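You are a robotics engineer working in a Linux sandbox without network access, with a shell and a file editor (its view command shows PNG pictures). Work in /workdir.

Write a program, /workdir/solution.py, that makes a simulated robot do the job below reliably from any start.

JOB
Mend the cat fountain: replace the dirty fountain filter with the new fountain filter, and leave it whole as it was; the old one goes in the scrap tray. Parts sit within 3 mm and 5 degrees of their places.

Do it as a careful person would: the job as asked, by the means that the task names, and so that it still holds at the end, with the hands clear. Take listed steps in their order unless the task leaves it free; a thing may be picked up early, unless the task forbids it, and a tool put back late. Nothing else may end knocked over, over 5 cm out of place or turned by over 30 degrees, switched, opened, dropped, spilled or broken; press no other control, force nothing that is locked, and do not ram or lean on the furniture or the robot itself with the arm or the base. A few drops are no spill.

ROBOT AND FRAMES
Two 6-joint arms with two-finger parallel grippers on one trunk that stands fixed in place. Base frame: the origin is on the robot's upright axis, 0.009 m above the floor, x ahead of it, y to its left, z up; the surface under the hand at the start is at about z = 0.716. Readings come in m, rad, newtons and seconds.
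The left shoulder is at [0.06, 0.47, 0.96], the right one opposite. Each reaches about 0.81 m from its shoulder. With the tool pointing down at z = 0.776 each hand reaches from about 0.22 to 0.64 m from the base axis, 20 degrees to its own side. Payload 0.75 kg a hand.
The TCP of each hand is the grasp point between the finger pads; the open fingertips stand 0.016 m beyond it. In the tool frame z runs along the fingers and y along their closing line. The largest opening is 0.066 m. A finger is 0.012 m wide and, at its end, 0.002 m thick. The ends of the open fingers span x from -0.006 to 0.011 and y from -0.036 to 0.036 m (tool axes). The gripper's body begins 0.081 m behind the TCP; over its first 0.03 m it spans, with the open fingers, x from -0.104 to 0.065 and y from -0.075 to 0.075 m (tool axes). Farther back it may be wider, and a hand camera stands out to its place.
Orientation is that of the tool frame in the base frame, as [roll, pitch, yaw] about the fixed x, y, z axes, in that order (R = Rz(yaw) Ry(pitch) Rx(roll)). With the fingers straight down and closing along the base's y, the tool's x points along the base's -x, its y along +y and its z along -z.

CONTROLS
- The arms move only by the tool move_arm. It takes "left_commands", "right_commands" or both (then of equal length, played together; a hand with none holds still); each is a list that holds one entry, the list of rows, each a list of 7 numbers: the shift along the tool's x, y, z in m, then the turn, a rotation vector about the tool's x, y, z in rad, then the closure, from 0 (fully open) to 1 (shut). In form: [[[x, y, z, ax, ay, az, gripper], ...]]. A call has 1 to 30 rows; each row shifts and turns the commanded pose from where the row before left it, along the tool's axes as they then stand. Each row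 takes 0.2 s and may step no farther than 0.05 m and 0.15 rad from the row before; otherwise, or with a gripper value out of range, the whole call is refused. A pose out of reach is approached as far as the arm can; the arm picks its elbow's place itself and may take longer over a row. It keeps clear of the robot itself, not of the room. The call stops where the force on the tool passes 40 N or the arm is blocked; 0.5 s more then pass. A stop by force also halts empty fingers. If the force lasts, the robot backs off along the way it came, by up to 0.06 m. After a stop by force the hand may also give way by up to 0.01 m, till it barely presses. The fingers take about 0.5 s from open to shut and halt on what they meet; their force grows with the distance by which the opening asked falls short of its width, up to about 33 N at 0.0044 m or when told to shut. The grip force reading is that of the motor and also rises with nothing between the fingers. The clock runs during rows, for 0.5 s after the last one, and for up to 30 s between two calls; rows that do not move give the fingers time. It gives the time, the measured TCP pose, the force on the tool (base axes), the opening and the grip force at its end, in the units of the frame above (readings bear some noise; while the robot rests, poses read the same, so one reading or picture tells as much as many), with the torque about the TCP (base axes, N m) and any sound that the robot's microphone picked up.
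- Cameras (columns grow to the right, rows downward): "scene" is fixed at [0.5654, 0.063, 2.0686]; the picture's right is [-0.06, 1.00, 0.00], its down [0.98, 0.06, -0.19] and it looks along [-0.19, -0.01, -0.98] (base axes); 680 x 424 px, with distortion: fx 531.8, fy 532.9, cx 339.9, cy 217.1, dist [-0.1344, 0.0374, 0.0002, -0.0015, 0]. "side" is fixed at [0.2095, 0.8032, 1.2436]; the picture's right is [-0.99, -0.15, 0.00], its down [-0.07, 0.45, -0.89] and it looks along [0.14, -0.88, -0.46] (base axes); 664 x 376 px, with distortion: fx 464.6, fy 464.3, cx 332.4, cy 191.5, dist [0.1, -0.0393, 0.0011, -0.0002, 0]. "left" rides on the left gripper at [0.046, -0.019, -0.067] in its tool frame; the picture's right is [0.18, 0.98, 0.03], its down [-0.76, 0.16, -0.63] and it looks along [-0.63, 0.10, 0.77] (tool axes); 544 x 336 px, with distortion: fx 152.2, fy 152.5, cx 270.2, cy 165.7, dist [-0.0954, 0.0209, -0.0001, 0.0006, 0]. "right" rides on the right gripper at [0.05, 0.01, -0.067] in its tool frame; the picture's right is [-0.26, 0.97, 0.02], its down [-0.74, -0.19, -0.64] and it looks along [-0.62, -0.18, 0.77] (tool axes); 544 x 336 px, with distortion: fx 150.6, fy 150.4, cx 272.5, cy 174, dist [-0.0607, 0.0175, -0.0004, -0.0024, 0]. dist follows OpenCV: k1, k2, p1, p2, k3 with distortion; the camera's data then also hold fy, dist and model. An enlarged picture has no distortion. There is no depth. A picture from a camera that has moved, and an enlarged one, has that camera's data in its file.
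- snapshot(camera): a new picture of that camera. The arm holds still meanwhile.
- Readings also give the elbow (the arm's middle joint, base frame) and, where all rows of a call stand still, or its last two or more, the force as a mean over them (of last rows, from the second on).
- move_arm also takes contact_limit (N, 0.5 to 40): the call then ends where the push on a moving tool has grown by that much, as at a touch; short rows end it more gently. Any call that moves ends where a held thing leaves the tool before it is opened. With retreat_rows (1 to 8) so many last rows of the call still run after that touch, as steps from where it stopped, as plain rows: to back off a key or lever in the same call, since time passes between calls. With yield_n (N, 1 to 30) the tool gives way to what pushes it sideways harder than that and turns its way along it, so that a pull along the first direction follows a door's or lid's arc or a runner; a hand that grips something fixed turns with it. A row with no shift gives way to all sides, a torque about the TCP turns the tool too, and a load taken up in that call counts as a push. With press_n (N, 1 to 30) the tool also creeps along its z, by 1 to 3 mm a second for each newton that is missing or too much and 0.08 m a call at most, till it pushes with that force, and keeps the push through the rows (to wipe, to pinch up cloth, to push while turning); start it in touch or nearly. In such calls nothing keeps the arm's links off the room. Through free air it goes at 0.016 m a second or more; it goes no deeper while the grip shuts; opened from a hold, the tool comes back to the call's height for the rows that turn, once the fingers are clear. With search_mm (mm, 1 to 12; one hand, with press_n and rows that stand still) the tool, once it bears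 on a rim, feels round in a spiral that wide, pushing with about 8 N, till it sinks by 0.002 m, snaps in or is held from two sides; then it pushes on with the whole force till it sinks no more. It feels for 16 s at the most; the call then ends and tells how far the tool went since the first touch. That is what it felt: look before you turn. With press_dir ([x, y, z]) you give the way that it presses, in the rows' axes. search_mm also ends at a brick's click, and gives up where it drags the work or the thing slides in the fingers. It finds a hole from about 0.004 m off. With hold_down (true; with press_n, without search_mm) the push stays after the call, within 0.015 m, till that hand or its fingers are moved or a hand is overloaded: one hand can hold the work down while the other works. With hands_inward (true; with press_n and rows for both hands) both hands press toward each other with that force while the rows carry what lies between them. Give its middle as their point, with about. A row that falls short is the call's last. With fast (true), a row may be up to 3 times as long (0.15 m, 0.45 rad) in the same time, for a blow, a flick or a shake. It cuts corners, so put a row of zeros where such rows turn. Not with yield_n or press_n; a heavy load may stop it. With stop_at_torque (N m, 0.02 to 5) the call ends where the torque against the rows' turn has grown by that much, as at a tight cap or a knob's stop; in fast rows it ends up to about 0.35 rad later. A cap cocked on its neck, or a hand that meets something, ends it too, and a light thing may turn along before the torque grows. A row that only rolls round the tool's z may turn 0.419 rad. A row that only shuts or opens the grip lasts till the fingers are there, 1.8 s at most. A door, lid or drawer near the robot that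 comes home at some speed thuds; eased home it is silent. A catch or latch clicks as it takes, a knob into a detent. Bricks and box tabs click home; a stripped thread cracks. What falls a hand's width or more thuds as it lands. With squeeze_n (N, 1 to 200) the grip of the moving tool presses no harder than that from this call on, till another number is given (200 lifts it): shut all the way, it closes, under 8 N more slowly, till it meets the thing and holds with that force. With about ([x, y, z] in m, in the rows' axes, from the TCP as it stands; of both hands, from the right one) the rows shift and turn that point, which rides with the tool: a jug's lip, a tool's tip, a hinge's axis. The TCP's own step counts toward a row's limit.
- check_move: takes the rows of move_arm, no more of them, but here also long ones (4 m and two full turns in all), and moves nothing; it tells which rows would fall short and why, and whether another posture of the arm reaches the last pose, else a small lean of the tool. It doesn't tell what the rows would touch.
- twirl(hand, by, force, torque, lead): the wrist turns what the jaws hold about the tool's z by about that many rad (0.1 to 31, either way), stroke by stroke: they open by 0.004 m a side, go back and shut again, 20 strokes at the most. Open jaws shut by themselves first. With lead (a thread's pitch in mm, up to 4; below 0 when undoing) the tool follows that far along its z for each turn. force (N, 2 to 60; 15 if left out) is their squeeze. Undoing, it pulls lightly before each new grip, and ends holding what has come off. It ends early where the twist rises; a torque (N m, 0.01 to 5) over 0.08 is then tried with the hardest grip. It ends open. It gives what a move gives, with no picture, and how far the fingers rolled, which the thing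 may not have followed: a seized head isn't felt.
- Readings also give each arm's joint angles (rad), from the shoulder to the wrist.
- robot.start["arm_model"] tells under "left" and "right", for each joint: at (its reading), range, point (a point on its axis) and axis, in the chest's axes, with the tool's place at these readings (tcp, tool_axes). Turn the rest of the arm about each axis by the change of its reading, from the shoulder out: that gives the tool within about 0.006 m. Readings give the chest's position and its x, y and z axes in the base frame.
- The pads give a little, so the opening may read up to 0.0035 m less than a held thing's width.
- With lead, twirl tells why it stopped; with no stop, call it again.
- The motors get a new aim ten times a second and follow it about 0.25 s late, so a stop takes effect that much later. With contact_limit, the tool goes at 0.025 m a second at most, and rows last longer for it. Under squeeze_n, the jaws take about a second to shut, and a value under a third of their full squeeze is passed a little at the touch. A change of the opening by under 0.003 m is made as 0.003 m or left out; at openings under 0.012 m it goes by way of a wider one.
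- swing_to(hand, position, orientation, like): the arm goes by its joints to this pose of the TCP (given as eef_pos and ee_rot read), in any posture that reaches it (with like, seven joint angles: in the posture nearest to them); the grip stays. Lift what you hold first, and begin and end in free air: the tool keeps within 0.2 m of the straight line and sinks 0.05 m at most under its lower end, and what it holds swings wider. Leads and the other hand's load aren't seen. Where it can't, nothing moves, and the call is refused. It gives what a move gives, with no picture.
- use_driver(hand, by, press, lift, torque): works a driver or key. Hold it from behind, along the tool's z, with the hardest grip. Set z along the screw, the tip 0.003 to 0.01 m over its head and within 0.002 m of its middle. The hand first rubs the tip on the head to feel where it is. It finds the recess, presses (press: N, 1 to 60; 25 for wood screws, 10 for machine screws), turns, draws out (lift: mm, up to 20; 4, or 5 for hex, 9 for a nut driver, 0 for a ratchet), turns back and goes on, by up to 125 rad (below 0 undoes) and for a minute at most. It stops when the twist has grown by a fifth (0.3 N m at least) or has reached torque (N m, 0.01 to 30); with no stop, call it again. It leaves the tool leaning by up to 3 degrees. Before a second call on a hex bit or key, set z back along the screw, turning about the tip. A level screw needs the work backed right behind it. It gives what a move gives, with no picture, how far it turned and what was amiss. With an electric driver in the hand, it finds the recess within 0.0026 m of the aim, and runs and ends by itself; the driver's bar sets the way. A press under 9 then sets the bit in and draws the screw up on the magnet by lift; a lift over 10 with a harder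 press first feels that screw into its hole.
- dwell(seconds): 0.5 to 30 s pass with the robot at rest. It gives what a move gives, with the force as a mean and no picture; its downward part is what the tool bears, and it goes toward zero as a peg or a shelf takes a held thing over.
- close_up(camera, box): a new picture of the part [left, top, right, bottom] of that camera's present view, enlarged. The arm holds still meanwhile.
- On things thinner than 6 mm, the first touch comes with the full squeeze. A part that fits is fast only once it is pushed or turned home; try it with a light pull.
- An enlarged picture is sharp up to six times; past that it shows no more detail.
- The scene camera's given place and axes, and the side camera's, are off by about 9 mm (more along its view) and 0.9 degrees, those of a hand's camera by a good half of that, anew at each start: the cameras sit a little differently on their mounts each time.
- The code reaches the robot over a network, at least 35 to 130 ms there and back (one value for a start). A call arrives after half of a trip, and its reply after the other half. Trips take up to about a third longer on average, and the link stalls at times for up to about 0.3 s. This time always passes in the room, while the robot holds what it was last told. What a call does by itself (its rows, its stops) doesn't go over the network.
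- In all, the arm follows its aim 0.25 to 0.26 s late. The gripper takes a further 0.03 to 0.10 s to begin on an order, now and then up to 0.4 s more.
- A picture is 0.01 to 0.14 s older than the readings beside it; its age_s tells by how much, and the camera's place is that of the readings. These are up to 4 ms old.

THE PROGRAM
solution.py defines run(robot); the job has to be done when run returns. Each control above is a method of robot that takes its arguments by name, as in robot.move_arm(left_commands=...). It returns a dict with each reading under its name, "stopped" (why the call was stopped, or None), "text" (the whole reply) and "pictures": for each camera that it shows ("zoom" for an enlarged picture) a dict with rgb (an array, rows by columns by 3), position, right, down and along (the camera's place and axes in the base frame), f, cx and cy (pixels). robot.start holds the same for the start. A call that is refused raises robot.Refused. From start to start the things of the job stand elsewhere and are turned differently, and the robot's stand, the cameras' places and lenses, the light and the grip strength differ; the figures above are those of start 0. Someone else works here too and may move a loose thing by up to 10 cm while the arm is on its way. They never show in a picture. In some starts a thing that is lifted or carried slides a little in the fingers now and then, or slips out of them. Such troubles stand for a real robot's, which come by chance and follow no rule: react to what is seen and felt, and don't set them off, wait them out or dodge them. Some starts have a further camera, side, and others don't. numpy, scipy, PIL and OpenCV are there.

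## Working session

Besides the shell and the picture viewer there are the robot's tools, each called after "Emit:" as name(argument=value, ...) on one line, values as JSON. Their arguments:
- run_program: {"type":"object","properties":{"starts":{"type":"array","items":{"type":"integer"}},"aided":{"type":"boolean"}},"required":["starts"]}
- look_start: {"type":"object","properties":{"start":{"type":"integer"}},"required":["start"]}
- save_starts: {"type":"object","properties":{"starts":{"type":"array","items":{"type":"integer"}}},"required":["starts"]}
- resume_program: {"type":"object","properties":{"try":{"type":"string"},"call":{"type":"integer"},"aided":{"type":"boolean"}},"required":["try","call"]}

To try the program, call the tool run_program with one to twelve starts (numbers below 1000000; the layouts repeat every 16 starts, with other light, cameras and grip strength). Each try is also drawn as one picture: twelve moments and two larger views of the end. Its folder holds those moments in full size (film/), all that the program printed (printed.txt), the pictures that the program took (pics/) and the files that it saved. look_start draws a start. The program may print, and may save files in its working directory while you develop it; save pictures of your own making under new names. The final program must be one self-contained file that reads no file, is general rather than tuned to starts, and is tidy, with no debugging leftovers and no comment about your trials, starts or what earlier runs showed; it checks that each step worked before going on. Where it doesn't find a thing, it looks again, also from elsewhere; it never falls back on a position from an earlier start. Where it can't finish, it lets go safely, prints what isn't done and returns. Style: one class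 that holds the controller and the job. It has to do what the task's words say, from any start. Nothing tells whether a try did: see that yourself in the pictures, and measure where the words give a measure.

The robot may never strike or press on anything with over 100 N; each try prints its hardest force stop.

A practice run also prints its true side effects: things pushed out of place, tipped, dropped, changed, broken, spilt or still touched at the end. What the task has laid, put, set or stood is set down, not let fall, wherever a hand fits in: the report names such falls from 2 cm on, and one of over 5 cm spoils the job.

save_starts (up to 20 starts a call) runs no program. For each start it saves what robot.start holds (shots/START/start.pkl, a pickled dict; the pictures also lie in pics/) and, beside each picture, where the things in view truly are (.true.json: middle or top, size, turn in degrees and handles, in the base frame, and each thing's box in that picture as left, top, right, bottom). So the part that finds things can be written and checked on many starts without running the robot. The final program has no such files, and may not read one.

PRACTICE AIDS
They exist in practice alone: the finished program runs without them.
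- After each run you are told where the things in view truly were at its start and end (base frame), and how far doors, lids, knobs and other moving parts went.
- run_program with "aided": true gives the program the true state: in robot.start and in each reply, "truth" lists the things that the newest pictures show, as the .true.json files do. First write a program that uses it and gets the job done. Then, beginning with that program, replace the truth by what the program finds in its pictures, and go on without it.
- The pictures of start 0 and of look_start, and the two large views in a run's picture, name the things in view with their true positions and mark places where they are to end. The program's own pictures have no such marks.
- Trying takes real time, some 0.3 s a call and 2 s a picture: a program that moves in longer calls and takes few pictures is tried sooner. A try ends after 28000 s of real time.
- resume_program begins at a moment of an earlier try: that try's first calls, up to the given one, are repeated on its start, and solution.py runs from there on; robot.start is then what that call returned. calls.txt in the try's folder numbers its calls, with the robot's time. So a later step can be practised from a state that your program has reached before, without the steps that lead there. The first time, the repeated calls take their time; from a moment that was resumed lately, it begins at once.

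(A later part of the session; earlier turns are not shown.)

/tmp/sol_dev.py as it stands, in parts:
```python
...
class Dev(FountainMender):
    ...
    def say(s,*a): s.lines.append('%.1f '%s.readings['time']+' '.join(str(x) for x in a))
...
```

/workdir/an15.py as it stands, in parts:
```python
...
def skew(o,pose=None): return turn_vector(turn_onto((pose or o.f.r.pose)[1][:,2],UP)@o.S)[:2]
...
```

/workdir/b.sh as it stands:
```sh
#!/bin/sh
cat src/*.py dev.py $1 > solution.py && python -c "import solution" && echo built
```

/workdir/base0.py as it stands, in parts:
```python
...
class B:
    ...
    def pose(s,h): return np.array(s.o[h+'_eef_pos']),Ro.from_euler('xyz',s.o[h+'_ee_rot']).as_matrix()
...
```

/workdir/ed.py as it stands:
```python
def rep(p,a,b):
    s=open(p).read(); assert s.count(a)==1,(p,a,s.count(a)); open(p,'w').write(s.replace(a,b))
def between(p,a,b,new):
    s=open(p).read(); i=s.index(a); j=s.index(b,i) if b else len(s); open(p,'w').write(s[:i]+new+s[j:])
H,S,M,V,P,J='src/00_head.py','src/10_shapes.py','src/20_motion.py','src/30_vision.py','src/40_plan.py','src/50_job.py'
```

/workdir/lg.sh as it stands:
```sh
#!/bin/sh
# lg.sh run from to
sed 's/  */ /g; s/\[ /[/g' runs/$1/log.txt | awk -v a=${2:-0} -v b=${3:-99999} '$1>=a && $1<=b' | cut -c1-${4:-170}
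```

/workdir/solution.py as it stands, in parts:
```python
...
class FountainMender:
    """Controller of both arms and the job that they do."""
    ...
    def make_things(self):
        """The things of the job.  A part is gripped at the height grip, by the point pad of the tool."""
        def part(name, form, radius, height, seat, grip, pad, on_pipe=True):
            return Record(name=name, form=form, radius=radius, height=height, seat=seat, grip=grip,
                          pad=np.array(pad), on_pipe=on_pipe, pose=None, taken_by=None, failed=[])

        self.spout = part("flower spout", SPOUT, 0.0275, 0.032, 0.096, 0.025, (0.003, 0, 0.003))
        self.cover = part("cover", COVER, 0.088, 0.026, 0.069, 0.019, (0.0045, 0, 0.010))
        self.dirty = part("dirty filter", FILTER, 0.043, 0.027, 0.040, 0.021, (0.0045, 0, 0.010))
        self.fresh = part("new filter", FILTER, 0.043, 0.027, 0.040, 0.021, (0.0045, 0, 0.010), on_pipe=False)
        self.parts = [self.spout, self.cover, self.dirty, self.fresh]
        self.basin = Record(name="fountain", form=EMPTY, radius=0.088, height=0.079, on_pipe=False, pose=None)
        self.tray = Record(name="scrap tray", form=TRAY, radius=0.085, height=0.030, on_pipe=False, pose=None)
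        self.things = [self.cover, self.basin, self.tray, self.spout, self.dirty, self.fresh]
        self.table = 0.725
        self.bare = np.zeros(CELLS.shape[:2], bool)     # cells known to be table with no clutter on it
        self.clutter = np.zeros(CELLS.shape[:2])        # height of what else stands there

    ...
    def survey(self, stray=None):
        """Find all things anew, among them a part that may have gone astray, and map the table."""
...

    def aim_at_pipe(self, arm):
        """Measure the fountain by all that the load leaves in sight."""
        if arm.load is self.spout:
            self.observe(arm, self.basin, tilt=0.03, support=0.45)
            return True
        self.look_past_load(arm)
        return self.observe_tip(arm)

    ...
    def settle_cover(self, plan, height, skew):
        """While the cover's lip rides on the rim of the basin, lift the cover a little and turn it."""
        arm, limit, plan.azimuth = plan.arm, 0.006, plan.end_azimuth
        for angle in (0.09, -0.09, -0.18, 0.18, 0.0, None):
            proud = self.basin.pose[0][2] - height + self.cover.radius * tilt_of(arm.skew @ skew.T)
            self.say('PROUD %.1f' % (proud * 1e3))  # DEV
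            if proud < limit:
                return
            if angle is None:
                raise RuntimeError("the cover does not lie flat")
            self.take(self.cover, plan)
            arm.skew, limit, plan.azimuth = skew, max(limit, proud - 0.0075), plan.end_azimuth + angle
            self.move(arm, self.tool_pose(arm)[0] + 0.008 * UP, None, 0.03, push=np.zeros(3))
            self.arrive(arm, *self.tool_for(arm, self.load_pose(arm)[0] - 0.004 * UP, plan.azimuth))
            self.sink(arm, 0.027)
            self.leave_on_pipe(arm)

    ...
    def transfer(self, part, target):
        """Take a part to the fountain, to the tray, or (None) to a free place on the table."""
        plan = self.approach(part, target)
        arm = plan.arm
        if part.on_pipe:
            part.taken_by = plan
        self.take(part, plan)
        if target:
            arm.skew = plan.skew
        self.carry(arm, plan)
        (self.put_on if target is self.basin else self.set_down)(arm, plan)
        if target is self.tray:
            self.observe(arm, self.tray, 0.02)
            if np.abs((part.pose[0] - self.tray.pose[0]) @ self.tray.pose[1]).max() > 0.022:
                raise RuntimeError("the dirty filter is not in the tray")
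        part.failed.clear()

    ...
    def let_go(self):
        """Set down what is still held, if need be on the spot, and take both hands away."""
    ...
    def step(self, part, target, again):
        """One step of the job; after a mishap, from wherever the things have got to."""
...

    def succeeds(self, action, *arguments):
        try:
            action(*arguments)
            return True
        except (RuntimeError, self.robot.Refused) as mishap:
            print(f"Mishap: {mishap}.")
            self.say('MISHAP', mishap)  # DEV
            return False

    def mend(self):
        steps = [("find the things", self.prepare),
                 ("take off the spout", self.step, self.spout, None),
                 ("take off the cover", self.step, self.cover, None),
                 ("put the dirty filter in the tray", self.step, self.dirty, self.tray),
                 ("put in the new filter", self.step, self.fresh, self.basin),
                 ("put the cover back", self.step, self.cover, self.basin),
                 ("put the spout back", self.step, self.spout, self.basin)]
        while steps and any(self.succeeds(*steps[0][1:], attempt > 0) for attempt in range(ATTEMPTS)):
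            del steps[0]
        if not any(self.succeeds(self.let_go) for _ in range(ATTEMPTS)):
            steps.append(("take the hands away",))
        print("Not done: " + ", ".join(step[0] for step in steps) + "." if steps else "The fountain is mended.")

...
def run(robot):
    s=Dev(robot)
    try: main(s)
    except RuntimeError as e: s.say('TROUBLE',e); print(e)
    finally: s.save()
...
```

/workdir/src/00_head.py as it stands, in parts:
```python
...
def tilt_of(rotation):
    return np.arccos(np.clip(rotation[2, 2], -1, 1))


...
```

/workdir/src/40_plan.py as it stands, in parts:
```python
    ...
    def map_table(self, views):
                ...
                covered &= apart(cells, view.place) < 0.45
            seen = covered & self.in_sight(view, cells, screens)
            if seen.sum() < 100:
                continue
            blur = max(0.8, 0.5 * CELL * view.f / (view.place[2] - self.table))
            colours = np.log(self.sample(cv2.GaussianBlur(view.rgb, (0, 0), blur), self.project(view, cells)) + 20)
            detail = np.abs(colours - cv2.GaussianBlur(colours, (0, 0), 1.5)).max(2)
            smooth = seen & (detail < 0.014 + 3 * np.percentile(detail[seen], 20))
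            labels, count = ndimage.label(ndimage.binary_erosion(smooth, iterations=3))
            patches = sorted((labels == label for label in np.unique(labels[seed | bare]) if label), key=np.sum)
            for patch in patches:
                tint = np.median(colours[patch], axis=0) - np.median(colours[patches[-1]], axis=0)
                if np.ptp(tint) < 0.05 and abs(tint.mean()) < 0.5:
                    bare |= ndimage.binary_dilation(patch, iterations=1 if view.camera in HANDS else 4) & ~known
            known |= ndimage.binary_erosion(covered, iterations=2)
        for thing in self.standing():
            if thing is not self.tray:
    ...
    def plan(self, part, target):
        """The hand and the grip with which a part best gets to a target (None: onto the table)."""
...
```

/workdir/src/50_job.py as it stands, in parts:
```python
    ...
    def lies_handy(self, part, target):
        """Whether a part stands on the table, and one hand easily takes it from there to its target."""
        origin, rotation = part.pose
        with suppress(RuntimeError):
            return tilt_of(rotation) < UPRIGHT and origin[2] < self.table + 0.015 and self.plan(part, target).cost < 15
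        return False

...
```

```bash
cd /workdir && python st.py 036 && python - <<'E'
from ed import *
rep(J,'''            if np.abs((part.pose[0] - self.tray.pose[0]) @ self.tray.pose[1]).max() > 0.022:
''','''            if self.off_tray() > 0.022:
''')
rep(J,'''    def aim_at_pipe(self, arm):''','''    def off_tray(self):
        return np.abs((self.dirty.pose[0] - self.tray.pose[0]) @ self.tray.pose[1]).max()

    def aim_at_pipe(self, arm):''')
rep(J,'''    def succeeds(self, action, *arguments):''','''    def look_over(self, again):
        """With the hands away, see that the dirty filter is still in the tray."""
        self.let_go()
        self.survey(self.dirty)
        if self.off_tray() > 0.035:
            self.step(self.dirty, self.tray, again)

    def succeeds(self, action, *arguments):''')
rep(J,'''except (RuntimeError, self.robot.Refused) as mishap''','''except (RuntimeError, ValueError, cv2.error, self.robot.Refused) as mishap''')
rep(J,'''self.step, self.spout, self.basin)]''','''self.step, self.spout, self.basin),
                 ("look the work over", self.look_over)]''')
rep(P,'''        self.table = 0.725
''','''        self.table = 0.725                              # where the search begins; it is then measured
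''')
E
cat > final.sh <<'E'
#!/bin/sh
(cat src/*.py | grep -v '# DEV$'; printf '\n\ndef run(robot):\n    FountainMender(robot).mend()\n') > solution.py && python -c "import solution" && wc solution.py
E
chmod +x final.sh; ./final.sh; grep -n -E "say\(|dbg|DEV|pickle|open\(" solution.py; python - <<'E'
import ast,re
src=open('/workdir/solution.py').read(); t=ast.parse(src)
names=[n.name for n in ast.walk(t) if isinstance(n,ast.FunctionDef)]+[x.id for n in t.body if isinstance(n,ast.Assign) for tg in n.targets for x in ast.walk(tg) if isinstance(x,ast.Name)]
print('used once:',[n for n in names if len(re.findall(r'\b'+n+r'\b',src))<2])
for f in ast.walk(t):
    if isinstance(f,ast.FunctionDef):
        st={x.id for x in ast.walk(f) if isinstance(x,ast.Name) and isinstance(x.ctx,ast.Store)}|{a.arg for a in f.args.args}
        ld={x.id for x in ast.walk(f) if isinstance(x,ast.Name) and isinstance(x.ctx,ast.Load)}
        if st-ld-{'_','self'}: print(f.name,st-ld)
E
sed -n '/def force_spout/,$p' solution.py | sed -n '1,60p;/def approach/,$p'
```

```text
036_start1 WHe70 FIr15 EMy67 ld75 find67 eye 0.79 cost 17.5 taps [1, 1, 2] proud 2.4 tips 2/13 land [0, 2, -2, -3]
036_start205 WHe72 ld68 find64 eye 0.79 cost 5.6 taps [1, 2, 2] proud 9.9 3.7 tips 0/12 land [4, 4, 4]
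036_start208 WHe73 FId74 EMy74 ld75 find75 eye 0.83 cost 6.6 taps [1, 1, 2] proud 3.2 tips 0/7 land [2, 4, 2]
036_start209 WHe68 FIr7 EMy74 ld78 find76 eye 0.8 cost 16.5 taps [1, 1, 3] proud 3.7 tips 4/10 land [0, 1, -2, -3]
036_start210 WHe71 FId73 ld69 find80 eye 0.79 cost 5.8 taps [1, 1, 1] proud 3.8 tips 0/9 land [-1, -5, -4]
036_start211 WHe58 ld71 find79 eye 0.81 cost 5.9 taps [1, 1, 1] proud 11.5 5.9 tips 0/13 land [4, 7, 4]
036_start212 WHe67 EMy69 ld70 find81 eye 0.83 cost 6.0 taps [1, 1, 2] proud 11.4 8.0 9.2 1.6 tips 0/12 land [6, 10, 6]
036_start213 WHe65 FId74 ld76 find82 eye 0.81 cost 5.6 taps [1, 1, 2] proud 12.9 2.9 tips 1/14 land [0, -2, -9]
 1390  8682 75290 solution.py
used once: ['__init__']
map_table {'count'}
    def force_spout(self, arm, way, sound):
        """Push (way -1) or pull (way 1) ever harder until the spout gives; True if it made that sound."""
        position, rotation = self.tool_pose(arm)
        for force in (4, 7, 10, 13, 16, 20, 24, 28):
            if sound in self.sounds or abs(self.tool_pose(arm)[0][2] - position[2]) > 0.008:
                break
            try:
                self.move(arm, position, rotation, push=way * force * UP)
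            except RuntimeError:  # the jerk of its giving may stop the arms, which also ends the other hand's hold
                if way > 0 and sound not in self.sounds:
                    raise
        return sound in self.sounds

    def pull_off(self, arm):
        """Pull the spout off the pipe, and look if that was not heard."""
        position, rotation = self.tool_pose(arm)
        self.sounds = ""
        if not self.force_spout(arm, 1, "pop"):
            view = self.look(arm.name, placed(WHOLE.points, self.basin.pose))
            cover, spout = (self.match(view, part.form, self.seat_of(part), 0.01, 0.01, 0.04).pose[0][2] - part.seat
                            for part in (self.cover, self.spout))
            if spout < cover + 0.004:
                self.move(arm, position, rotation, push=UP)
                raise RuntimeError("the spout does not come off")
        arm.load, self.spout.on_pipe = self.spout, False
        self.move(arm, position + 0.03 * UP, rotation, 0.05)

    def take(self, part, plan):
        """From above a part, grip it and get it free."""
        arm, helper = plan.arm, self.other(plan.arm)
        tight = part is self.spout and part.on_pipe

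        def goal(height=0.0):
            position, rotation = self.grips(part, plan)[0]
            return position + height * self.pose_of(part)[1][:, 2], rotation

        if tight:
            self.hold_down(helper, goal())
        self.steer(arm, self.move, lambda: goal(0.03), lambda: self.observe(arm, part, 0.015), 0.008)
        self.steer(arm, self.move, goal, lambda: self.observe(arm, part), 0.0018)
        self.set_jaws(arm, 0.67 * part.form.width)  # any narrower, and they would seize the pipe after a slip
        if abs(self.opening(arm) - part.form.width) > 0.004:
            raise RuntimeError(f"the fingers missed the {part.name}")
        self.note_hold(arm, self.pose_of(part))
        arm.hold[0][1] = -part.grip * arm.hold[1][1, 2]  # the jaws centre it
        if tight:
            self.pull_off(arm)
            self.let_up(helper)
            self.park(helper)
        arm.load, part.on_pipe = part, False

    def carry(self, arm, plan):
        """Lift the load higher than the pipe and take it, upright, over its goal."""
        height = self.table + PIPE_TOP + 0.026
        position, rotation = self.tool_pose(arm)

        def lifted():
            origin, axes = self.load_pose(arm)
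            lift = height + arm.load.radius * np.sin(tilt_of(axes)) - origin[2]
            return np.r_[position[:2], self.tool_pose(arm)[0][2] + lift], rotation
    def approach(self, part, target):
        """Choose a grip, and measure target and part from above.  Choose anew if they leave no room for it."""
        for _ in range(2):
            plan = self.plan(part, target)
            arm = plan.arm
            part.failed.append(plan)  # until it has worked
            self.park(self.other(arm))
            self.set_jaws(arm, FULL_OPENING)
            if target:  # the load will hide it, so it is measured with the empty hand
                self.hover(arm, *self.grips(part, plan)[1])
                self.observe(arm, target, 0.03)
                plan.goal, plan.skew = self.goal_of(part, target), arm.skew
            self.hover(arm, *self.grips(part, plan)[0])
            self.observe(arm, part, 0.03)
            if part is self.spout and not part.on_pipe and apart(part.pose[0], self.basin.pose[0]) < 0.04:
                self.observe(arm, self.basin, 0.03)  # it seemed loose from afar, but may be fast
                part.on_pipe = apart(part.pose[0], self.basin.pose[0]) < 0.012
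            elif self.rate(arm, *map(np.array, zip(*self.grips(part, plan))), self.relief(part)).sum() < plan.cost:
                break
        return plan

    def transfer(self, part, target):
        """Take a part to the fountain, to the tray, or (None) to a free place on the table."""
        plan = self.approach(part, target)
        arm = plan.arm
        if part.on_pipe:
            part.taken_by = plan
        self.take(part, plan)
        if target:
            arm.skew = plan.skew
        self.carry(arm, plan)
        (self.put_on if target is self.basin else self.set_down)(arm, plan)
        if target is self.tray:
            self.observe(arm, self.tray, 0.02)
            if self.off_tray() > 0.022:
                raise RuntimeError("the dirty filter is not in the tray")
        part.failed.clear()

    # ------------------------------------------------------------------ the job

    def put_aside(self, arm):
        arm.load.pose = self.load_pose(arm)
        plan = self.plan(arm.load, None)
        self.carry(arm, plan)
        self.set_down(arm, plan)

    def let_go(self):
        """Set down what is still held, if need be on the spot, and take both hands away."""
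        for arm in sorted(self.arms.values(), key=lambda arm: (bool(arm.load), not arm.pressing)):
            arm.trim *= 0.3
            if arm.pressing:
                self.let_up(arm)
            for _ in range(3):
                if arm.load and "snap" not in self.sounds:
                    self.succeeds(self.put_aside, arm)
            if arm.load:
                self.sink(arm, 0.25, 0.008)
                self.unload(arm)
            self.set_jaws(arm, FULL_OPENING)
            self.park(arm)

    def prepare(self, again):
        if again:
            self.let_go()
        for arm in self.arms.values():
            self.calibrate_eye(arm)
        self.survey()

    def lies_handy(self, part, target):
        """Whether a part stands on the table, and one hand easily takes it from there to its target."""
        origin, rotation = part.pose
        with suppress(RuntimeError):
            return tilt_of(rotation) < UPRIGHT and origin[2] < self.table + 0.015 and self.plan(part, target).cost < 15
        return False

    def step(self, part, target, again):
        """One step of the job; after a mishap, from wherever the things have got to."""
        if again:
            self.let_go()
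            self.survey(part)
            if part.form is UPTURNED:
                self.turn_over(part)
                raise RuntimeError(f"the {part.name} lay upside down")
            if part is self.spout and target and part.on_pipe and "snap" in self.sounds:
                return
            if target and not part.on_pipe and not self.lies_handy(part, target):
                self.transfer(part, None)
        self.transfer(part, target)

    def look_over(self, again):
        """With the hands away, see that the dirty filter is still in the tray."""
        self.let_go()
        self.survey(self.dirty)
        if self.off_tray() > 0.035:
            self.step(self.dirty, self.tray, again)

    def succeeds(self, action, *arguments):
        try:
            action(*arguments)
            return True
        except (RuntimeError, ValueError, cv2.error, self.robot.Refused) as mishap:
            print(f"Mishap: {mishap}.")
            return False

    def mend(self):
        steps = [("find the things", self.prepare),
                 ("take off the spout", self.step, self.spout, None),
                 ("take off the cover", self.step, self.cover, None),
                 ("put the dirty filter in the tray", self.step, self.dirty, self.tray),
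                 ("put in the new filter", self.step, self.fresh, self.basin),
                 ("put the cover back", self.step, self.cover, self.basin),
                 ("put the spout back", self.step, self.spout, self.basin),
                 ("look the work over", self.look_over)]
        while steps and any(self.succeeds(*steps[0][1:], attempt > 0) for attempt in range(ATTEMPTS)):
            del steps[0]
        if not any(self.succeeds(self.let_go) for _ in range(ATTEMPTS)):
            steps.append(("take the hands away",))
        print("Not done: " + ", ".join(step[0] for step in steps) + "." if steps else "The fountain is mended.")


def run(robot):
    FountainMender(robot).mend()
```

```bash
cd /workdir && python - <<'E'
from ed import *
rep(J,'''            if part is self.spout and target and part.on_pipe and "snap" in self.sounds:
                return
''','')
rep(J,'''    def look_over(self, again):''','''    def close_fountain(self, again):
        """Put the spout back.  If it would not snap home, the cover may sit too high and is laid anew."""
        loose = self.spout.on_pipe and "snap" not in self.sounds
        if loose:
            self.step(self.spout, None, again)
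        if loose or not self.cover.on_pipe:
            self.step(self.cover, self.basin, again)
        if not self.spout.on_pipe:
            self.step(self.spout, self.basin, again)

    def look_over(self, again):''')
rep(J,'''("put the spout back", self.step, self.spout, self.basin)''','''("put the spout back", self.close_fountain)''')
rep(P,'''labels, count = ndimage.label(ndimage.binary_erosion(smooth, iterations=3))''','''labels = ndimage.label(ndimage.binary_erosion(smooth, iterations=3))[0]''')
E
cat > e19.py <<'E'
def main(s):
    """first cover check is skipped, and the cover is put on turned by 10 degrees"""
    st=Record(n=1,m=1); sc=s.settle_cover; po=s.put_on
    def settle(plan,height,skew):
        if st.n:
            st.n=0; s.say('PROUD skipped %.1f'%(1e3*(s.basin.pose[0][2]-height+s.cover.radius*tilt_of(plan.arm.skew@skew.T)))); return
        sc(plan,height,skew)
    s.settle_cover=settle
    def put_on(arm,plan):
        if arm.load is s.cover and st.m: st.m=0; plan.end_azimuth+=0.17
        po(arm,plan)
    s.put_on=put_on
    s.mend()
    print([(k[:12],v.get('tilt')) for k,v in s.T.items()])
E
./b.sh e19.py
```

```text
built
```

Emit:
run_program(starts=[202,208,210,212], aided=true)

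```text
start 202: the program ran to its end; ended at 972 s after 852 calls; force stops 3, the hardest at 40 N; side effects: none; picture: runs/037_start202/film.png
truly, at the start (base frame, m): cat fountain basin middle [0.366, -0.008, 0.772], turned -96.0 degrees; new fountain filter middle [0.474, 0.215, 0.732], turned 104.0 degrees; fountain cover middle [0.366, -0.008, 0.801], turned -96.0 degrees; flower spout middle [0.366, -0.008, 0.83], turned -96.0 degrees; scrap top [0.508, -0.2, 0.723], turned -85.0 degrees; scrap tray middle [0.508, -0.2, 0.734], turned -85.0 degrees
truly, at the end (base frame, m): cat fountain basin middle [0.358, 0.006, 0.772], turned -96.0 degrees; new fountain filter middle [0.358, 0.005, 0.772], turned 62.0 degrees; fountain cover middle [0.357, 0.005, 0.801], turned -77.0 degrees; flower spout middle [0.358, 0.006, 0.83], turned -104.0 degrees; dirty fountain filter middle [0.506, -0.203, 0.736], turned -119.0 degrees; scrap top [0.508, -0.201, 0.723], turned -85.0 degrees; nose cone middle [0.52, 0.47, 0.728], turned -61.0 degrees; three-vaned rotor middle [0.516, 0.657, 0.735], turned -48.0 degrees
Mishap: the new filter is not seen as it should be.
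Mishap: the spout did not snap home.
Mishap: the spout did not snap home.
Mishap: stopped in row 6 (left hand): the force on the tool passed its limit at 40 N (the readings are from after the stop); the commanded pose is now the measured one.
The fountain is mended.
[('cat fountain', 0), ('new fountain', 0), ('fountain cov', 0), ('flower spout', 0), ('scrap', None), ('scrap tray', 0), ('nose cone', 0), ('three-vaned ', 0), ('leaflet', 0), ('dirty founta', 0), ('brass thumb ', 0)]

start 208: the program ran to its end; ended at 1157 s after 1023 calls; force stops 4, the hardest at 44 N; side effects: none; picture: runs/037_start208/film.png
truly, at the start (base frame, m): cat fountain basin middle [0.458, 0.033, 0.786], turned -103.0 degrees; new fountain filter middle [0.4, 0.239, 0.746], turned 140.0 degrees; fountain cover middle [0.458, 0.033, 0.814], turned -103.0 degrees; flower spout middle [0.458, 0.033, 0.844], turned -103.0 degrees; scrap top [0.525, -0.136, 0.736], turned -85.0 degrees; scrap tray middle [0.525, -0.136, 0.747], turned -85.0 degrees; leaflet middle [0.695, 0.032, 0.828], turned -95.0 degrees
truly, at the end (base frame, m): cat fountain basin middle [0.451, 0.042, 0.786], turned -104.0 degrees; new fountain filter middle [0.452, 0.041, 0.786], turned 107.0 degrees; fountain cover middle [0.452, 0.041, 0.814], turned -102.0 degrees; flower spout middle [0.451, 0.042, 0.844], turned -100.0 degrees; dirty fountain filter middle [0.53, -0.142, 0.75], turned -110.0 degrees; scrap top [0.525, -0.136, 0.736], turned -85.0 degrees
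Mishap: the cover is not seen as it should be.
Mishap: the spout did not snap home.
Mishap: the spout did not snap home.
Mishap: the spout did not snap home.
The fountain is mended.
[('cat fountain', 0), ('new fountain', 0), ('fountain cov', 0), ('flower spout', 0), ('scrap', None), ('scrap tray', 0), ('leaflet', 0), ('nose cone', 0), ('dirty founta', 0), ('three-vaned ', 0), ('brass thumb ', 0)]

start 210: the program ran to its end; ended at 1191 s after 1040 calls; force stops 4, the hardest at 43 N; side effects: none; picture: runs/037_start210/film.png
truly, at the start (base frame, m): cat fountain basin middle [0.389, 0.027, 0.781], turned -72.0 degrees; new fountain filter middle [0.312, 0.219, 0.741], turned 85.0 degrees; fountain cover middle [0.389, 0.027, 0.81], turned -72.0 degrees; flower spout middle [0.389, 0.027, 0.84], turned -72.0 degrees; scrap top [0.465, -0.217, 0.732], turned -102.0 degrees; scrap tray middle [0.465, -0.217, 0.743], turned -102.0 degrees; leaflet middle [0.599, 0.043, 0.824], turned -77.0 degrees
truly, at the end (base frame, m): cat fountain basin middle [0.385, 0.033, 0.781], turned -72.0 degrees; new fountain filter middle [0.384, 0.033, 0.781], turned 87.0 degrees; fountain cover middle [0.385, 0.033, 0.81], turned -54.0 degrees; flower spout middle [0.385, 0.033, 0.84], turned -72.0 degrees; dirty fountain filter middle [0.471, -0.217, 0.745], turned -85.0 degrees; scrap top [0.466, -0.217, 0.732], turned -102.0 degrees; nose cone middle [0.542, 0.526, 0.737], turned -85.0 degrees
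Mishap: the spout did not snap home.
Mishap: the spout did not snap home.
Mishap: the spout did not snap home.
The fountain is mended.
[('cat fountain', 0), ('new fountain', 0), ('fountain cov', 0), ('flower spout', 0), ('scrap', None), ('scrap tray', 0), ('leaflet', 0), ('nose cone', 0), ('dirty founta', 0), ('three-vaned ', 0), ('brass thumb ', 0)]

start 212: the program ran to its end; ended at 391 s after 358 calls; force stops 0; side effects: none; picture: runs/037_start212/film.png
truly, at the start (base frame, m): cat fountain basin middle [0.424, -0.008, 0.769], turned -78.0 degrees; new fountain filter middle [0.289, 0.197, 0.729], turned 36.0 degrees; fountain cover middle [0.424, -0.008, 0.798], turned -78.0 degrees; flower spout middle [0.424, -0.008, 0.827], turned -78.0 degrees; scrap top [0.508, -0.181, 0.72], turned -87.0 degrees; scrap tray middle [0.508, -0.181, 0.731], turned -87.0 degrees; leaflet middle [0.629, 0.187, 0.812], turned -91.0 degrees
truly, at the end (base frame, m): cat fountain basin middle [0.425, -0.008, 0.769], turned -78.0 degrees; new fountain filter middle [0.426, -0.008, 0.769], turned 51.0 degrees; fountain cover middle [0.424, -0.008, 0.798], turned -60.0 degrees; flower spout middle [0.425, -0.008, 0.827], turned -78.0 degrees; dirty fountain filter middle [0.504, -0.187, 0.733], turned -95.0 degrees; scrap top [0.508, -0.181, 0.72], turned -87.0 degrees; nose cone middle [0.424, 0.52, 0.725], turned -106.0 degrees; three-vaned rotor middle [0.45, 0.655, 0.732], turned -64.0 degrees
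The fountain is mended.
[('cat fountain', 0), ('new fountain', 0), ('fountain cov', 0), ('flower spout', 0), ('scrap', None), ('scrap tray', 0), ('leaflet', 0), ('nose cone', 0), ('three-vaned ', 0), ('dirty founta', 0), ('brass thumb ', 0)]
```

```bash
cd /workdir && for s in 202 208 210 212; do echo == $s; ./lg.sh 037_start$s 250 9999 100 | sed 's/stops so.*//' | grep -E "PLAN|HEIGHT|PROUD|MISHAP" | cut -c1-70 | tr '\n' ';'; echo; done; ./lg.sh 037_start202 0 9999 130 | grep -B12 "MISHAP stopped" | sed 's/stops so.*//'
```

```text
== 202
301.8 HEIGHT [0.6 -1.5 0.8];305.8 PLAN cover left cost 4.2 [24. 46.3 -9.4] [370.6 -5.8 790.7];357.5 HEIGHT [0.4 -0.1 8.1];361.4 PROUD skipped 13.1;361.4 PLAN flower spout right cost 4.3 [24. 106.1 116.4] [370.2 2.5 82;407.2 HEIGHT [-0.1 -0.8 -0.7];424.0 MISHAP the spout did not snap home;437.7 PLAN flower spout right cost 5.0 [24. 86.1 95.5] [335. -190. 719;523.2 PLAN cover left cost 5.2 [24. -7.8 -7.8] [366.5 -17. 788.9];570.4 HEIGHT [0. -0.4 -0.1];574.3 PROUD 0.8;584.5 PLAN flower spout right cost 4.3 [24. 94.9 85.3] [366.3 -15.5 81;584.5 PLAN flower spout right cost 4.3 [24. 94.9 85.3] [366.3 -15.5 81;636.1 HEIGHT [-2.5 1.8 6.2];652.0 MISHAP the spout did not snap home;665.0 PLAN flower spout right cost 4.8 [24. 116.2 105.5] [335. -190. 7;754.9 PLAN cover left cost 5.2 [24. -7.9 -7.9] [364.5 -15.4 788.9];777.5 MISHAP stopped in row 6 (left hand): the force on the tool passe;780.2 PLAN cover left cost 4.2 [24. -6.8 23.4] [370. 240. 719.9];809.8 PLAN cover left cost 5.2 [24. 42. 10.8] [361.4 -0.5 788.9];809.8 PLAN cover left cost 5.2 [24. 42. 10.8] [361.4 -0.5 788.9];870.8 HEIGHT [-0.5 -0.1 7.4];874.8 PROUD 10.8;890.0 PROUD 3.8;899.7 PLAN flower spout right cost 4.3 [24. 105. 116.1] [359.5 -0.9 81;899.7 PLAN flower spout right cost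 4.3 [24. 105. 116.1] [359.5 -0.9 81;945.4 HEIGHT [0.8 1. 0.7];
== 208
268.9 HEIGHT [1.3 -1.2 -0.4];272.9 PLAN cover left cost 5.2 [24. 19.5 -16.9] [464.2 32.3 799.3];285.1 MISHAP the cover is not seen as it should be;294.5 PLAN cover left cost 5.8 [32. 41.7 5.3] [462.6 31.4 798.9];294.5 PLAN cover left cost 5.8 [32. 41.7 5.3] [462.6 31.4 798.9];346.0 HEIGHT [-0.2 -0.1 8.9];350.0 PROUD skipped 14.0;350.0 PLAN flower spout left cost 5.6 [32. -69.5 -93.1] [463.5 36.8 83;392.2 HEIGHT [0.1 -1.9 -0.9];409.5 MISHAP the spout did not snap home;423.9 PLAN flower spout left cost 5.6 [32. -97.6 -105. ] [360. 170. 72;513.3 PLAN cover left cost 5.5 [24. -17.7 -17.7] [463.8 26.5 798.9];572.5 HEIGHT [-0.8 -1.2 0.2];576.5 PROUD 2.1;586.5 PLAN flower spout left cost 5.0 [32. -94.7 -93.8] [460.5 34.6 82;586.5 PLAN flower spout left cost 5.0 [32. -94.7 -93.8] [460.5 34.6 82;637.0 HEIGHT [1.2 -1.3 -0.9];653.3 MISHAP the spout did not snap home;667.6 PLAN flower spout left cost 6.4 [32. -77.4 -111.1] [375. 195. 72;755.6 PLAN cover left cost 5.4 [24. -17.4 -17.4] [459.7 35.2 798.9];796.8 HEIGHT [-0.1 0.4 4.4];800.7 PROUD 4.9;810.4 PLAN flower spout left cost 5.0 [32. -101. -72.7] [455. 39.3 825;810.4 PLAN flower spout left cost 5.0 [32. -101. -72.7] [455. 39.3 825;853.8 HEIGHT [0.4 -1.5 7.2];867.1 HEIGHT [-0.1 0.5 -1.5];883.3 MISHAP the spout did not snap home;898.8 PLAN flower spout left cost 5.9 [32. -117.6 -110.6] [375. 200. 7;988.4 PLAN cover left cost 5.2 [24. -17.5 -17.5] [453.3 40.8 798.9];1035.3 HEIGHT [0.6 -0.8 5.2];1039.3 PROUD 8.3;1053.5 PROUD 9.4;1068.8 PROUD -0.5;1078.6 PLAN flower spout left cost 5.4 [32. -90.5 -103.7] [453.4 40.1 ;1078.6 PLAN flower spout left cost 5.4 [32. -90.5 -103.7] [453.4 40.1 ;1119.7 HEIGHT [-0.1 -2. 10.9];1129.2 HEIGHT [0. 0.9 0.7];
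== 210
291.2 HEIGHT [0.5 -1.4 0.3];296.1 PLAN cover left cost 4.4 [24. 48.3 7.1] [389.3 25.1 797.7];351.0 HEIGHT [-0.6 -0. 7.2];355.4 PROUD skipped 12.7;355.4 PLAN flower spout right cost 4.9 [32. 93.7 96.8] [392.2 28.1 831;401.7 HEIGHT [-0.8 0.7 -0.6];418.7 MISHAP the spout did not snap home;433.0 PLAN flower spout left cost 5.3 [32. -113.5 -111.5] [295. 175. 7;524.4 PLAN cover left cost 5.2 [24. 6.4 6.4] [388. 25.9 803.3];580.0 HEIGHT [-0.5 -1.9 3. ];584.8 PROUD 4.5;594.7 PLAN flower spout left cost 4.7 [32. -112. -115.1] [390.6 22.8 8;594.7 PLAN flower spout left cost 4.7 [32. -112. -115.1] [390.6 22.8 8;640.1 HEIGHT [-0.2 -1.3 -0.9];657.0 MISHAP the spout did not snap home;670.5 PLAN flower spout left cost 5.4 [32. -93.5 -98. ] [285. 220. 734;764.2 PLAN cover left cost 5.3 [24. 6.5 6.5] [391. 23.3 803.3];825.2 HEIGHT [0.7 -0.4 5. ];830.0 PROUD 6.7;847.5 PROUD 2.5;857.4 PLAN flower spout left cost 4.7 [32. -98.2 -95.3] [392.3 25.1 83;857.4 PLAN flower spout left cost 4.7 [32. -98.2 -95.3] [392.3 25.1 83;906.4 HEIGHT [0.4 -0.8 -0.8];923.5 MISHAP the spout did not snap home;937.6 PLAN flower spout left cost 5.3 [32. -113.2 -112.1] [290. 175. 7;1030.9 PLAN cover left cost 5.4 [24. 6.8 6.8] [392.5 25.8 803.3];1080.7 HEIGHT [0.4 -1.3 1.6];1085.5 PROUD 9.3;1102.9 PROUD 0.0;1112.7 PLAN flower spout left cost 4.6 [32. -112.7 -114.6] [387.5 32.7;1112.7 PLAN flower spout left cost 4.6 [32. -112.7 -114.6] [387.5 32.7;1154.2 HEIGHT [0.2 -0.2 9.1];1163.9 HEIGHT [-0.1 0. 1.1];
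== 212
254.7 HEIGHT [-0.3 -0.4 1.2];258.8 PLAN cover left cost 4.5 [32. -58. -94.2] [421.6 -10.7 775.6];309.4 HEIGHT [0.1 -0.3 5.7];313.3 PROUD skipped 4.4;313.3 PLAN flower spout left cost 5.0 [32. -84.7 -93.5] [420.5 -11.7 8;354.5 HEIGHT [0.4 -0.7 8.8];364.8 HEIGHT [0. 0.8 0.2];
761.5 jaws l w 66.0 0.1 moved [0.1 0. 0. ] F [0.4 1.5 -4.3] 
768.3 fix l [-0.2 -3.2 0. ] 0.8s 
768.3 travel l err [0.5 -1.8 -0.6] q [1.1 0.7 1.2 -0.4 1.1 -2. ] 
768.3 see 216 COVERED 0.91/0.86 COVERED 0.82/0.85 COVERED 0.92/0.86 d [3.9 19.1 5.2] skew [4.9 -4. ]
770.5 fix l [1.1 0.7 0.1] 0.8s 
770.5 travel l err [0.7 2.3 -0.8] q [1.1 0.6 1.3 -0.4 1. -2. ] 
770.5 see 217 COVERED 0.91/0.86 COVERED 0.94/0.87 COVERED 0.95/0.87 d [2.4 0.4 -0.9] skew [5.1 -3.9]
772.4 mv l by [1.7 -1.9 -44.6] err [0.9 1.1 -2.6] 0.3 F [0.4 -2.2 4.8] w 66.0 
772.4 see 218 COVERED 0.88/0.82 COVERED 0.89/0.81 COVERED 0.89/0.81 d [-1. -2.3 -0.1] skew [5. -4.2]
774.0 mv l by [-1.9 -3.3 -27.5] err [-2.2 -0.9 -0.8] 0.2 F [1.9 -1.5 4.9] w 66.0 
774.0 see 219 COVERED 0.90/0.76 COVERED 0.90/0.76 d [-1.2 -1. 0.5] skew [4.8 -4.1]
775.4 jaws l w 38.4 30.0 moved [0.1 -0.1 -0.7] F [-0.9 3.7 8.3] 
777.5 MISHAP stopped in row 6 (left hand): the force on the tool passed its limit at 40 N (the readings are from after the stop); 
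```

```bash
cd /workdir && for r in runs/02[49]_* runs/03[013456]_*; do grep PROUD $r/log.txt | awk '{printf "%s ",$3} END{printf "| "}'; done; echo; python - <<'E'
from ed import *
rep(J,'''            if target and not part.on_pipe and not self.lies_handy(part, target):
''','''            # The cover comes off again, too: only the open basin tells how it has to lie.
            if target and (part is self.cover or not part.on_pipe) and not self.lies_handy(part, target):
''')
E
./b.sh e19.py
```

```text
11.9 7.3 2.0 | 1.8 | 2.4 | 10.9 10.6 10.6 4.0 | 9.0 7.4 2.7 | 10.2 2.0 | 11.9 9.8 9.3 4.3 | 3.7 | 13.6 13.0 3.6 | 2.9 | 3.7 | 4.1 | 3.2 | 3.1 | 3.4 | 4.2 | 3.5 | 11.3 8.5 2.7 | 3.1 | 11.4 7.5 9.3 2.8 | 8.9 10.4 2.8 | 4.0 | 2.1 | 3.9 | 3.0 | 9.8 3.2 | 3.3 | 2.2 | 3.9 | 7.2 6.8 7.1 7.1 11.5 3.4 | 2.5 | 3.9 | 10.8 13.4 2.8 | 2.4 | 12.5 3.3 | 3.8 | 13.3 2.7 | 12.4 7.7 8.8 3.2 | 3.5 | 3.3 | 3.5 | 9.4 4.1 | 2.3 | 3.2 | 2.4 | 9.9 3.7 | 3.2 | 3.7 | 3.8 | 11.5 5.9 | 11.4 8.0 9.2 1.6 | 12.9 2.9 | 
built
```

Emit:
run_program(starts=[202,208,210], aided=true)

```text
start 202: the program ran to its end; ended at 747 s after 661 calls; force stops 1, the hardest at 40 N; side effects: none; picture: runs/038_start202/film.png
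truly, at the start (base frame, m): cat fountain basin middle [0.366, -0.008, 0.772], turned -96.0 degrees; new fountain filter middle [0.474, 0.215, 0.732], turned 104.0 degrees; fountain cover middle [0.366, -0.008, 0.801], turned -96.0 degrees; flower spout middle [0.366, -0.008, 0.83], turned -96.0 degrees; scrap top [0.508, -0.2, 0.723], turned -85.0 degrees; scrap tray middle [0.508, -0.2, 0.734], turned -85.0 degrees
truly, at the end (base frame, m): cat fountain basin middle [0.354, 0.008, 0.772], turned -92.0 degrees; new fountain filter middle [0.353, 0.007, 0.772], turned 84.0 degrees; fountain cover middle [0.354, 0.007, 0.801], turned -88.0 degrees; flower spout middle [0.354, 0.008, 0.83], turned -96.0 degrees; dirty fountain filter middle [0.504, -0.199, 0.736], turned -119.0 degrees; scrap top [0.508, -0.2, 0.723], turned -85.0 degrees; nose cone middle [0.52, 0.47, 0.728], turned -61.0 degrees; three-vaned rotor middle [0.516, 0.657, 0.735], turned -48.0 degrees
Mishap: the cover is not seen as it should be.
Mishap: the spout did not snap home.
Mishap: the left hand does not get to its place.
Mishap: stopped in row 1 (left hand): the arm was blocked; the commanded pose is now the measured one.
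The fountain is mended.
[('cat fountain', 0), ('new fountain', 0), ('fountain cov', 0), ('flower spout', 0), ('scrap', None), ('scrap tray', 0), ('nose cone', 0), ('three-vaned ', 0), ('leaflet', 0), ('dirty founta', 0), ('brass thumb ', 0)]

start 208: the program ran to its end; ended at 780 s after 663 calls; force stops 2, the hardest at 40 N; side effects: none; picture: runs/038_start208/film.png
truly, at the start (base frame, m): cat fountain basin middle [0.458, 0.033, 0.786], turned -103.0 degrees; new fountain filter middle [0.4, 0.239, 0.746], turned 140.0 degrees; fountain cover middle [0.458, 0.033, 0.814], turned -103.0 degrees; flower spout middle [0.458, 0.033, 0.844], turned -103.0 degrees; scrap top [0.525, -0.136, 0.736], turned -85.0 degrees; scrap tray middle [0.525, -0.136, 0.747], turned -85.0 degrees; leaflet middle [0.695, 0.032, 0.828], turned -95.0 degrees
truly, at the end (base frame, m): cat fountain basin middle [0.462, 0.03, 0.786], turned -103.0 degrees; new fountain filter middle [0.462, 0.029, 0.786], turned 147.0 degrees; fountain cover middle [0.462, 0.03, 0.814], turned -96.0 degrees; flower spout middle [0.462, 0.03, 0.844], turned -102.0 degrees; dirty fountain filter middle [0.53, -0.143, 0.75], turned -110.0 degrees; scrap top [0.526, -0.137, 0.736], turned -85.0 degrees
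Mishap: the new filter is not seen as it should be.
Mishap: the spout did not snap home.
The fountain is mended.
[('cat fountain', 0), ('new fountain', 0), ('fountain cov', 0), ('flower spout', 0), ('scrap', None), ('scrap tray', 0), ('leaflet', 0), ('nose cone', 0), ('dirty founta', 0), ('three-vaned ', 0), ('brass thumb ', 0)]

start 210: the program ran to its end; ended at 748 s after 625 calls; force stops 1, the hardest at 44 N; side effects: none; picture: runs/038_start210/film.png
truly, at the start (base frame, m): cat fountain basin middle [0.389, 0.027, 0.781], turned -72.0 degrees; new fountain filter middle [0.312, 0.219, 0.741], turned 85.0 degrees; fountain cover middle [0.389, 0.027, 0.81], turned -72.0 degrees; flower spout middle [0.389, 0.027, 0.84], turned -72.0 degrees; scrap top [0.465, -0.217, 0.732], turned -102.0 degrees; scrap tray middle [0.465, -0.217, 0.743], turned -102.0 degrees; leaflet middle [0.599, 0.043, 0.824], turned -77.0 degrees
truly, at the end (base frame, m): cat fountain basin middle [0.388, 0.027, 0.781], turned -72.0 degrees; new fountain filter middle [0.389, 0.027, 0.781], turned 87.0 degrees; fountain cover middle [0.388, 0.027, 0.81], turned -65.0 degrees; flower spout middle [0.388, 0.027, 0.84], turned -72.0 degrees; dirty fountain filter middle [0.46, -0.211, 0.745], turned -86.0 degrees; scrap top [0.465, -0.216, 0.732], turned -102.0 degrees; nose cone middle [0.542, 0.526, 0.737], turned -85.0 degrees
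Mishap: the spout did not snap home.
The fountain is mended.
[('cat fountain', 0), ('new fountain', 0), ('fountain cov', 0), ('flower spout', 0), ('scrap', None), ('scrap tray', 0), ('leaflet', 0), ('nose cone', 0), ('dirty founta', 0), ('three-vaned ', 0), ('brass thumb ', 0)]
```

```bash
cd /workdir && python - <<'E'
from ed import *
rep(J,'plan.arm, 0.006, plan.end_azimuth','plan.arm, 0.0055, plan.end_azimuth')
E
./final.sh && awk 'length>120' solution.py; grep -n -i -E "say\(|dbg|DEV\b|pickle|open\(|truth|trial" solution.py; grep -n "#" solution.py | cut -c1-170
```

```text
 1399  8737 75736 solution.py
20:JOINTS = [0, 1, 3, 4, 5, 6]             # the readings that belong to moving joints
22:# How an edge looks: any step, a thin line, or a step to one of these tints on its inner side.
26:# The three straight edges that bound an open fingertip, in the tool frame.
33:# Points on the outside of a hand, from the fingers to the wrist, in the tool frame.
38:PLATFORM_FRONT, PLATFORM_TOP = 0.17, 0.84   # the slab that carries both arms
40:# The map of the table.
43:CRUISE = 0.175                              # height of an empty hand's ways over the table
45:SIDES = np.radians(np.arange(10, 351, 10))  # where the fingers point, from straight away from the shoulder
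47:UPRIGHT = 0.12                              # a thing that seems to lean by less stands level
48:ATTEMPTS = 8                                # for each step of the job
50:# The soft joints: lag in rad (at no reach, and per m of reach), stiffness in N m/rad.
179:# The fountain as it looks with three, two, one and none of its parts.
187:# The ways in which a part may lie after a fall.
203:    # ------------------------------------------------------------------ kinematics
213:                     skew=np.eye(3),         # turns the tool as read into the tool as seen
214:                     trim=np.zeros((3, 6)),  # learnt lag of each joint, by its way of moving
264:    # ------------------------------------------------------------------ motion
402:    # ------------------------------------------------------------------ cameras
519:    # ------------------------------------------------------------------ finding outlines
670:    # ------------------------------------------------------------------ the things and the room
686:        self.table = 0.725                              # where the search begins; it is then measured
687:        self.bare = np.zeros(CELLS.shape[:2], bool)     # cells known to be table with no clutter on it
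688:        self.clutter = np.zeros(CELLS.shape[:2])        # height of what else stands there
763:    # ------------------------------------------------------------------ planning
785:        squint = np.arccos(unit(rotations @ (arm.eye - part.pad)) @ axis)  # the camera has to see down the bore
823:                if target is self.basin and part.taken_by:  # put back just as it was taken
859:    # ------------------------------------------------------------------ finding the things
885:                mirrored = 2 * (axis @ ray) * ray - axis  # a ring looks alike at two tilts
900:        if thing is self.spout:  # its stem is green and its heart yellow
903:        if fit.form is FILTER and not self.cover.on_pipe:  # a dirty fleece is browner and darker than its hub
1025:    # ------------------------------------------------------------------ handling parts
1088:            except RuntimeError:  # the jerk of its giving may stop the arms, which also ends the other hand's hold
1120:        self.set_jaws(arm, 0.67 * part.form.width)  # any narrower, and they would seize the pipe after a slip
1124:        arm.hold[0][1] = -part.grip * arm.hold[1][1, 2]  # the jaws centre it
1261:        if part.form.period:  # it may have turned as the fingers closed
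1274:            part.failed.append(plan)  # until it has worked
1277:            if target:  # the load will hide it, so it is measured with the empty hand
1284:                self.observe(arm, self.basin, 0.03)  # it seemed loose from afar, but may be fast
1307:    # ------------------------------------------------------------------ the job
1352:            # The cover comes off again, too: only the open basin tells how it has to lie.
```

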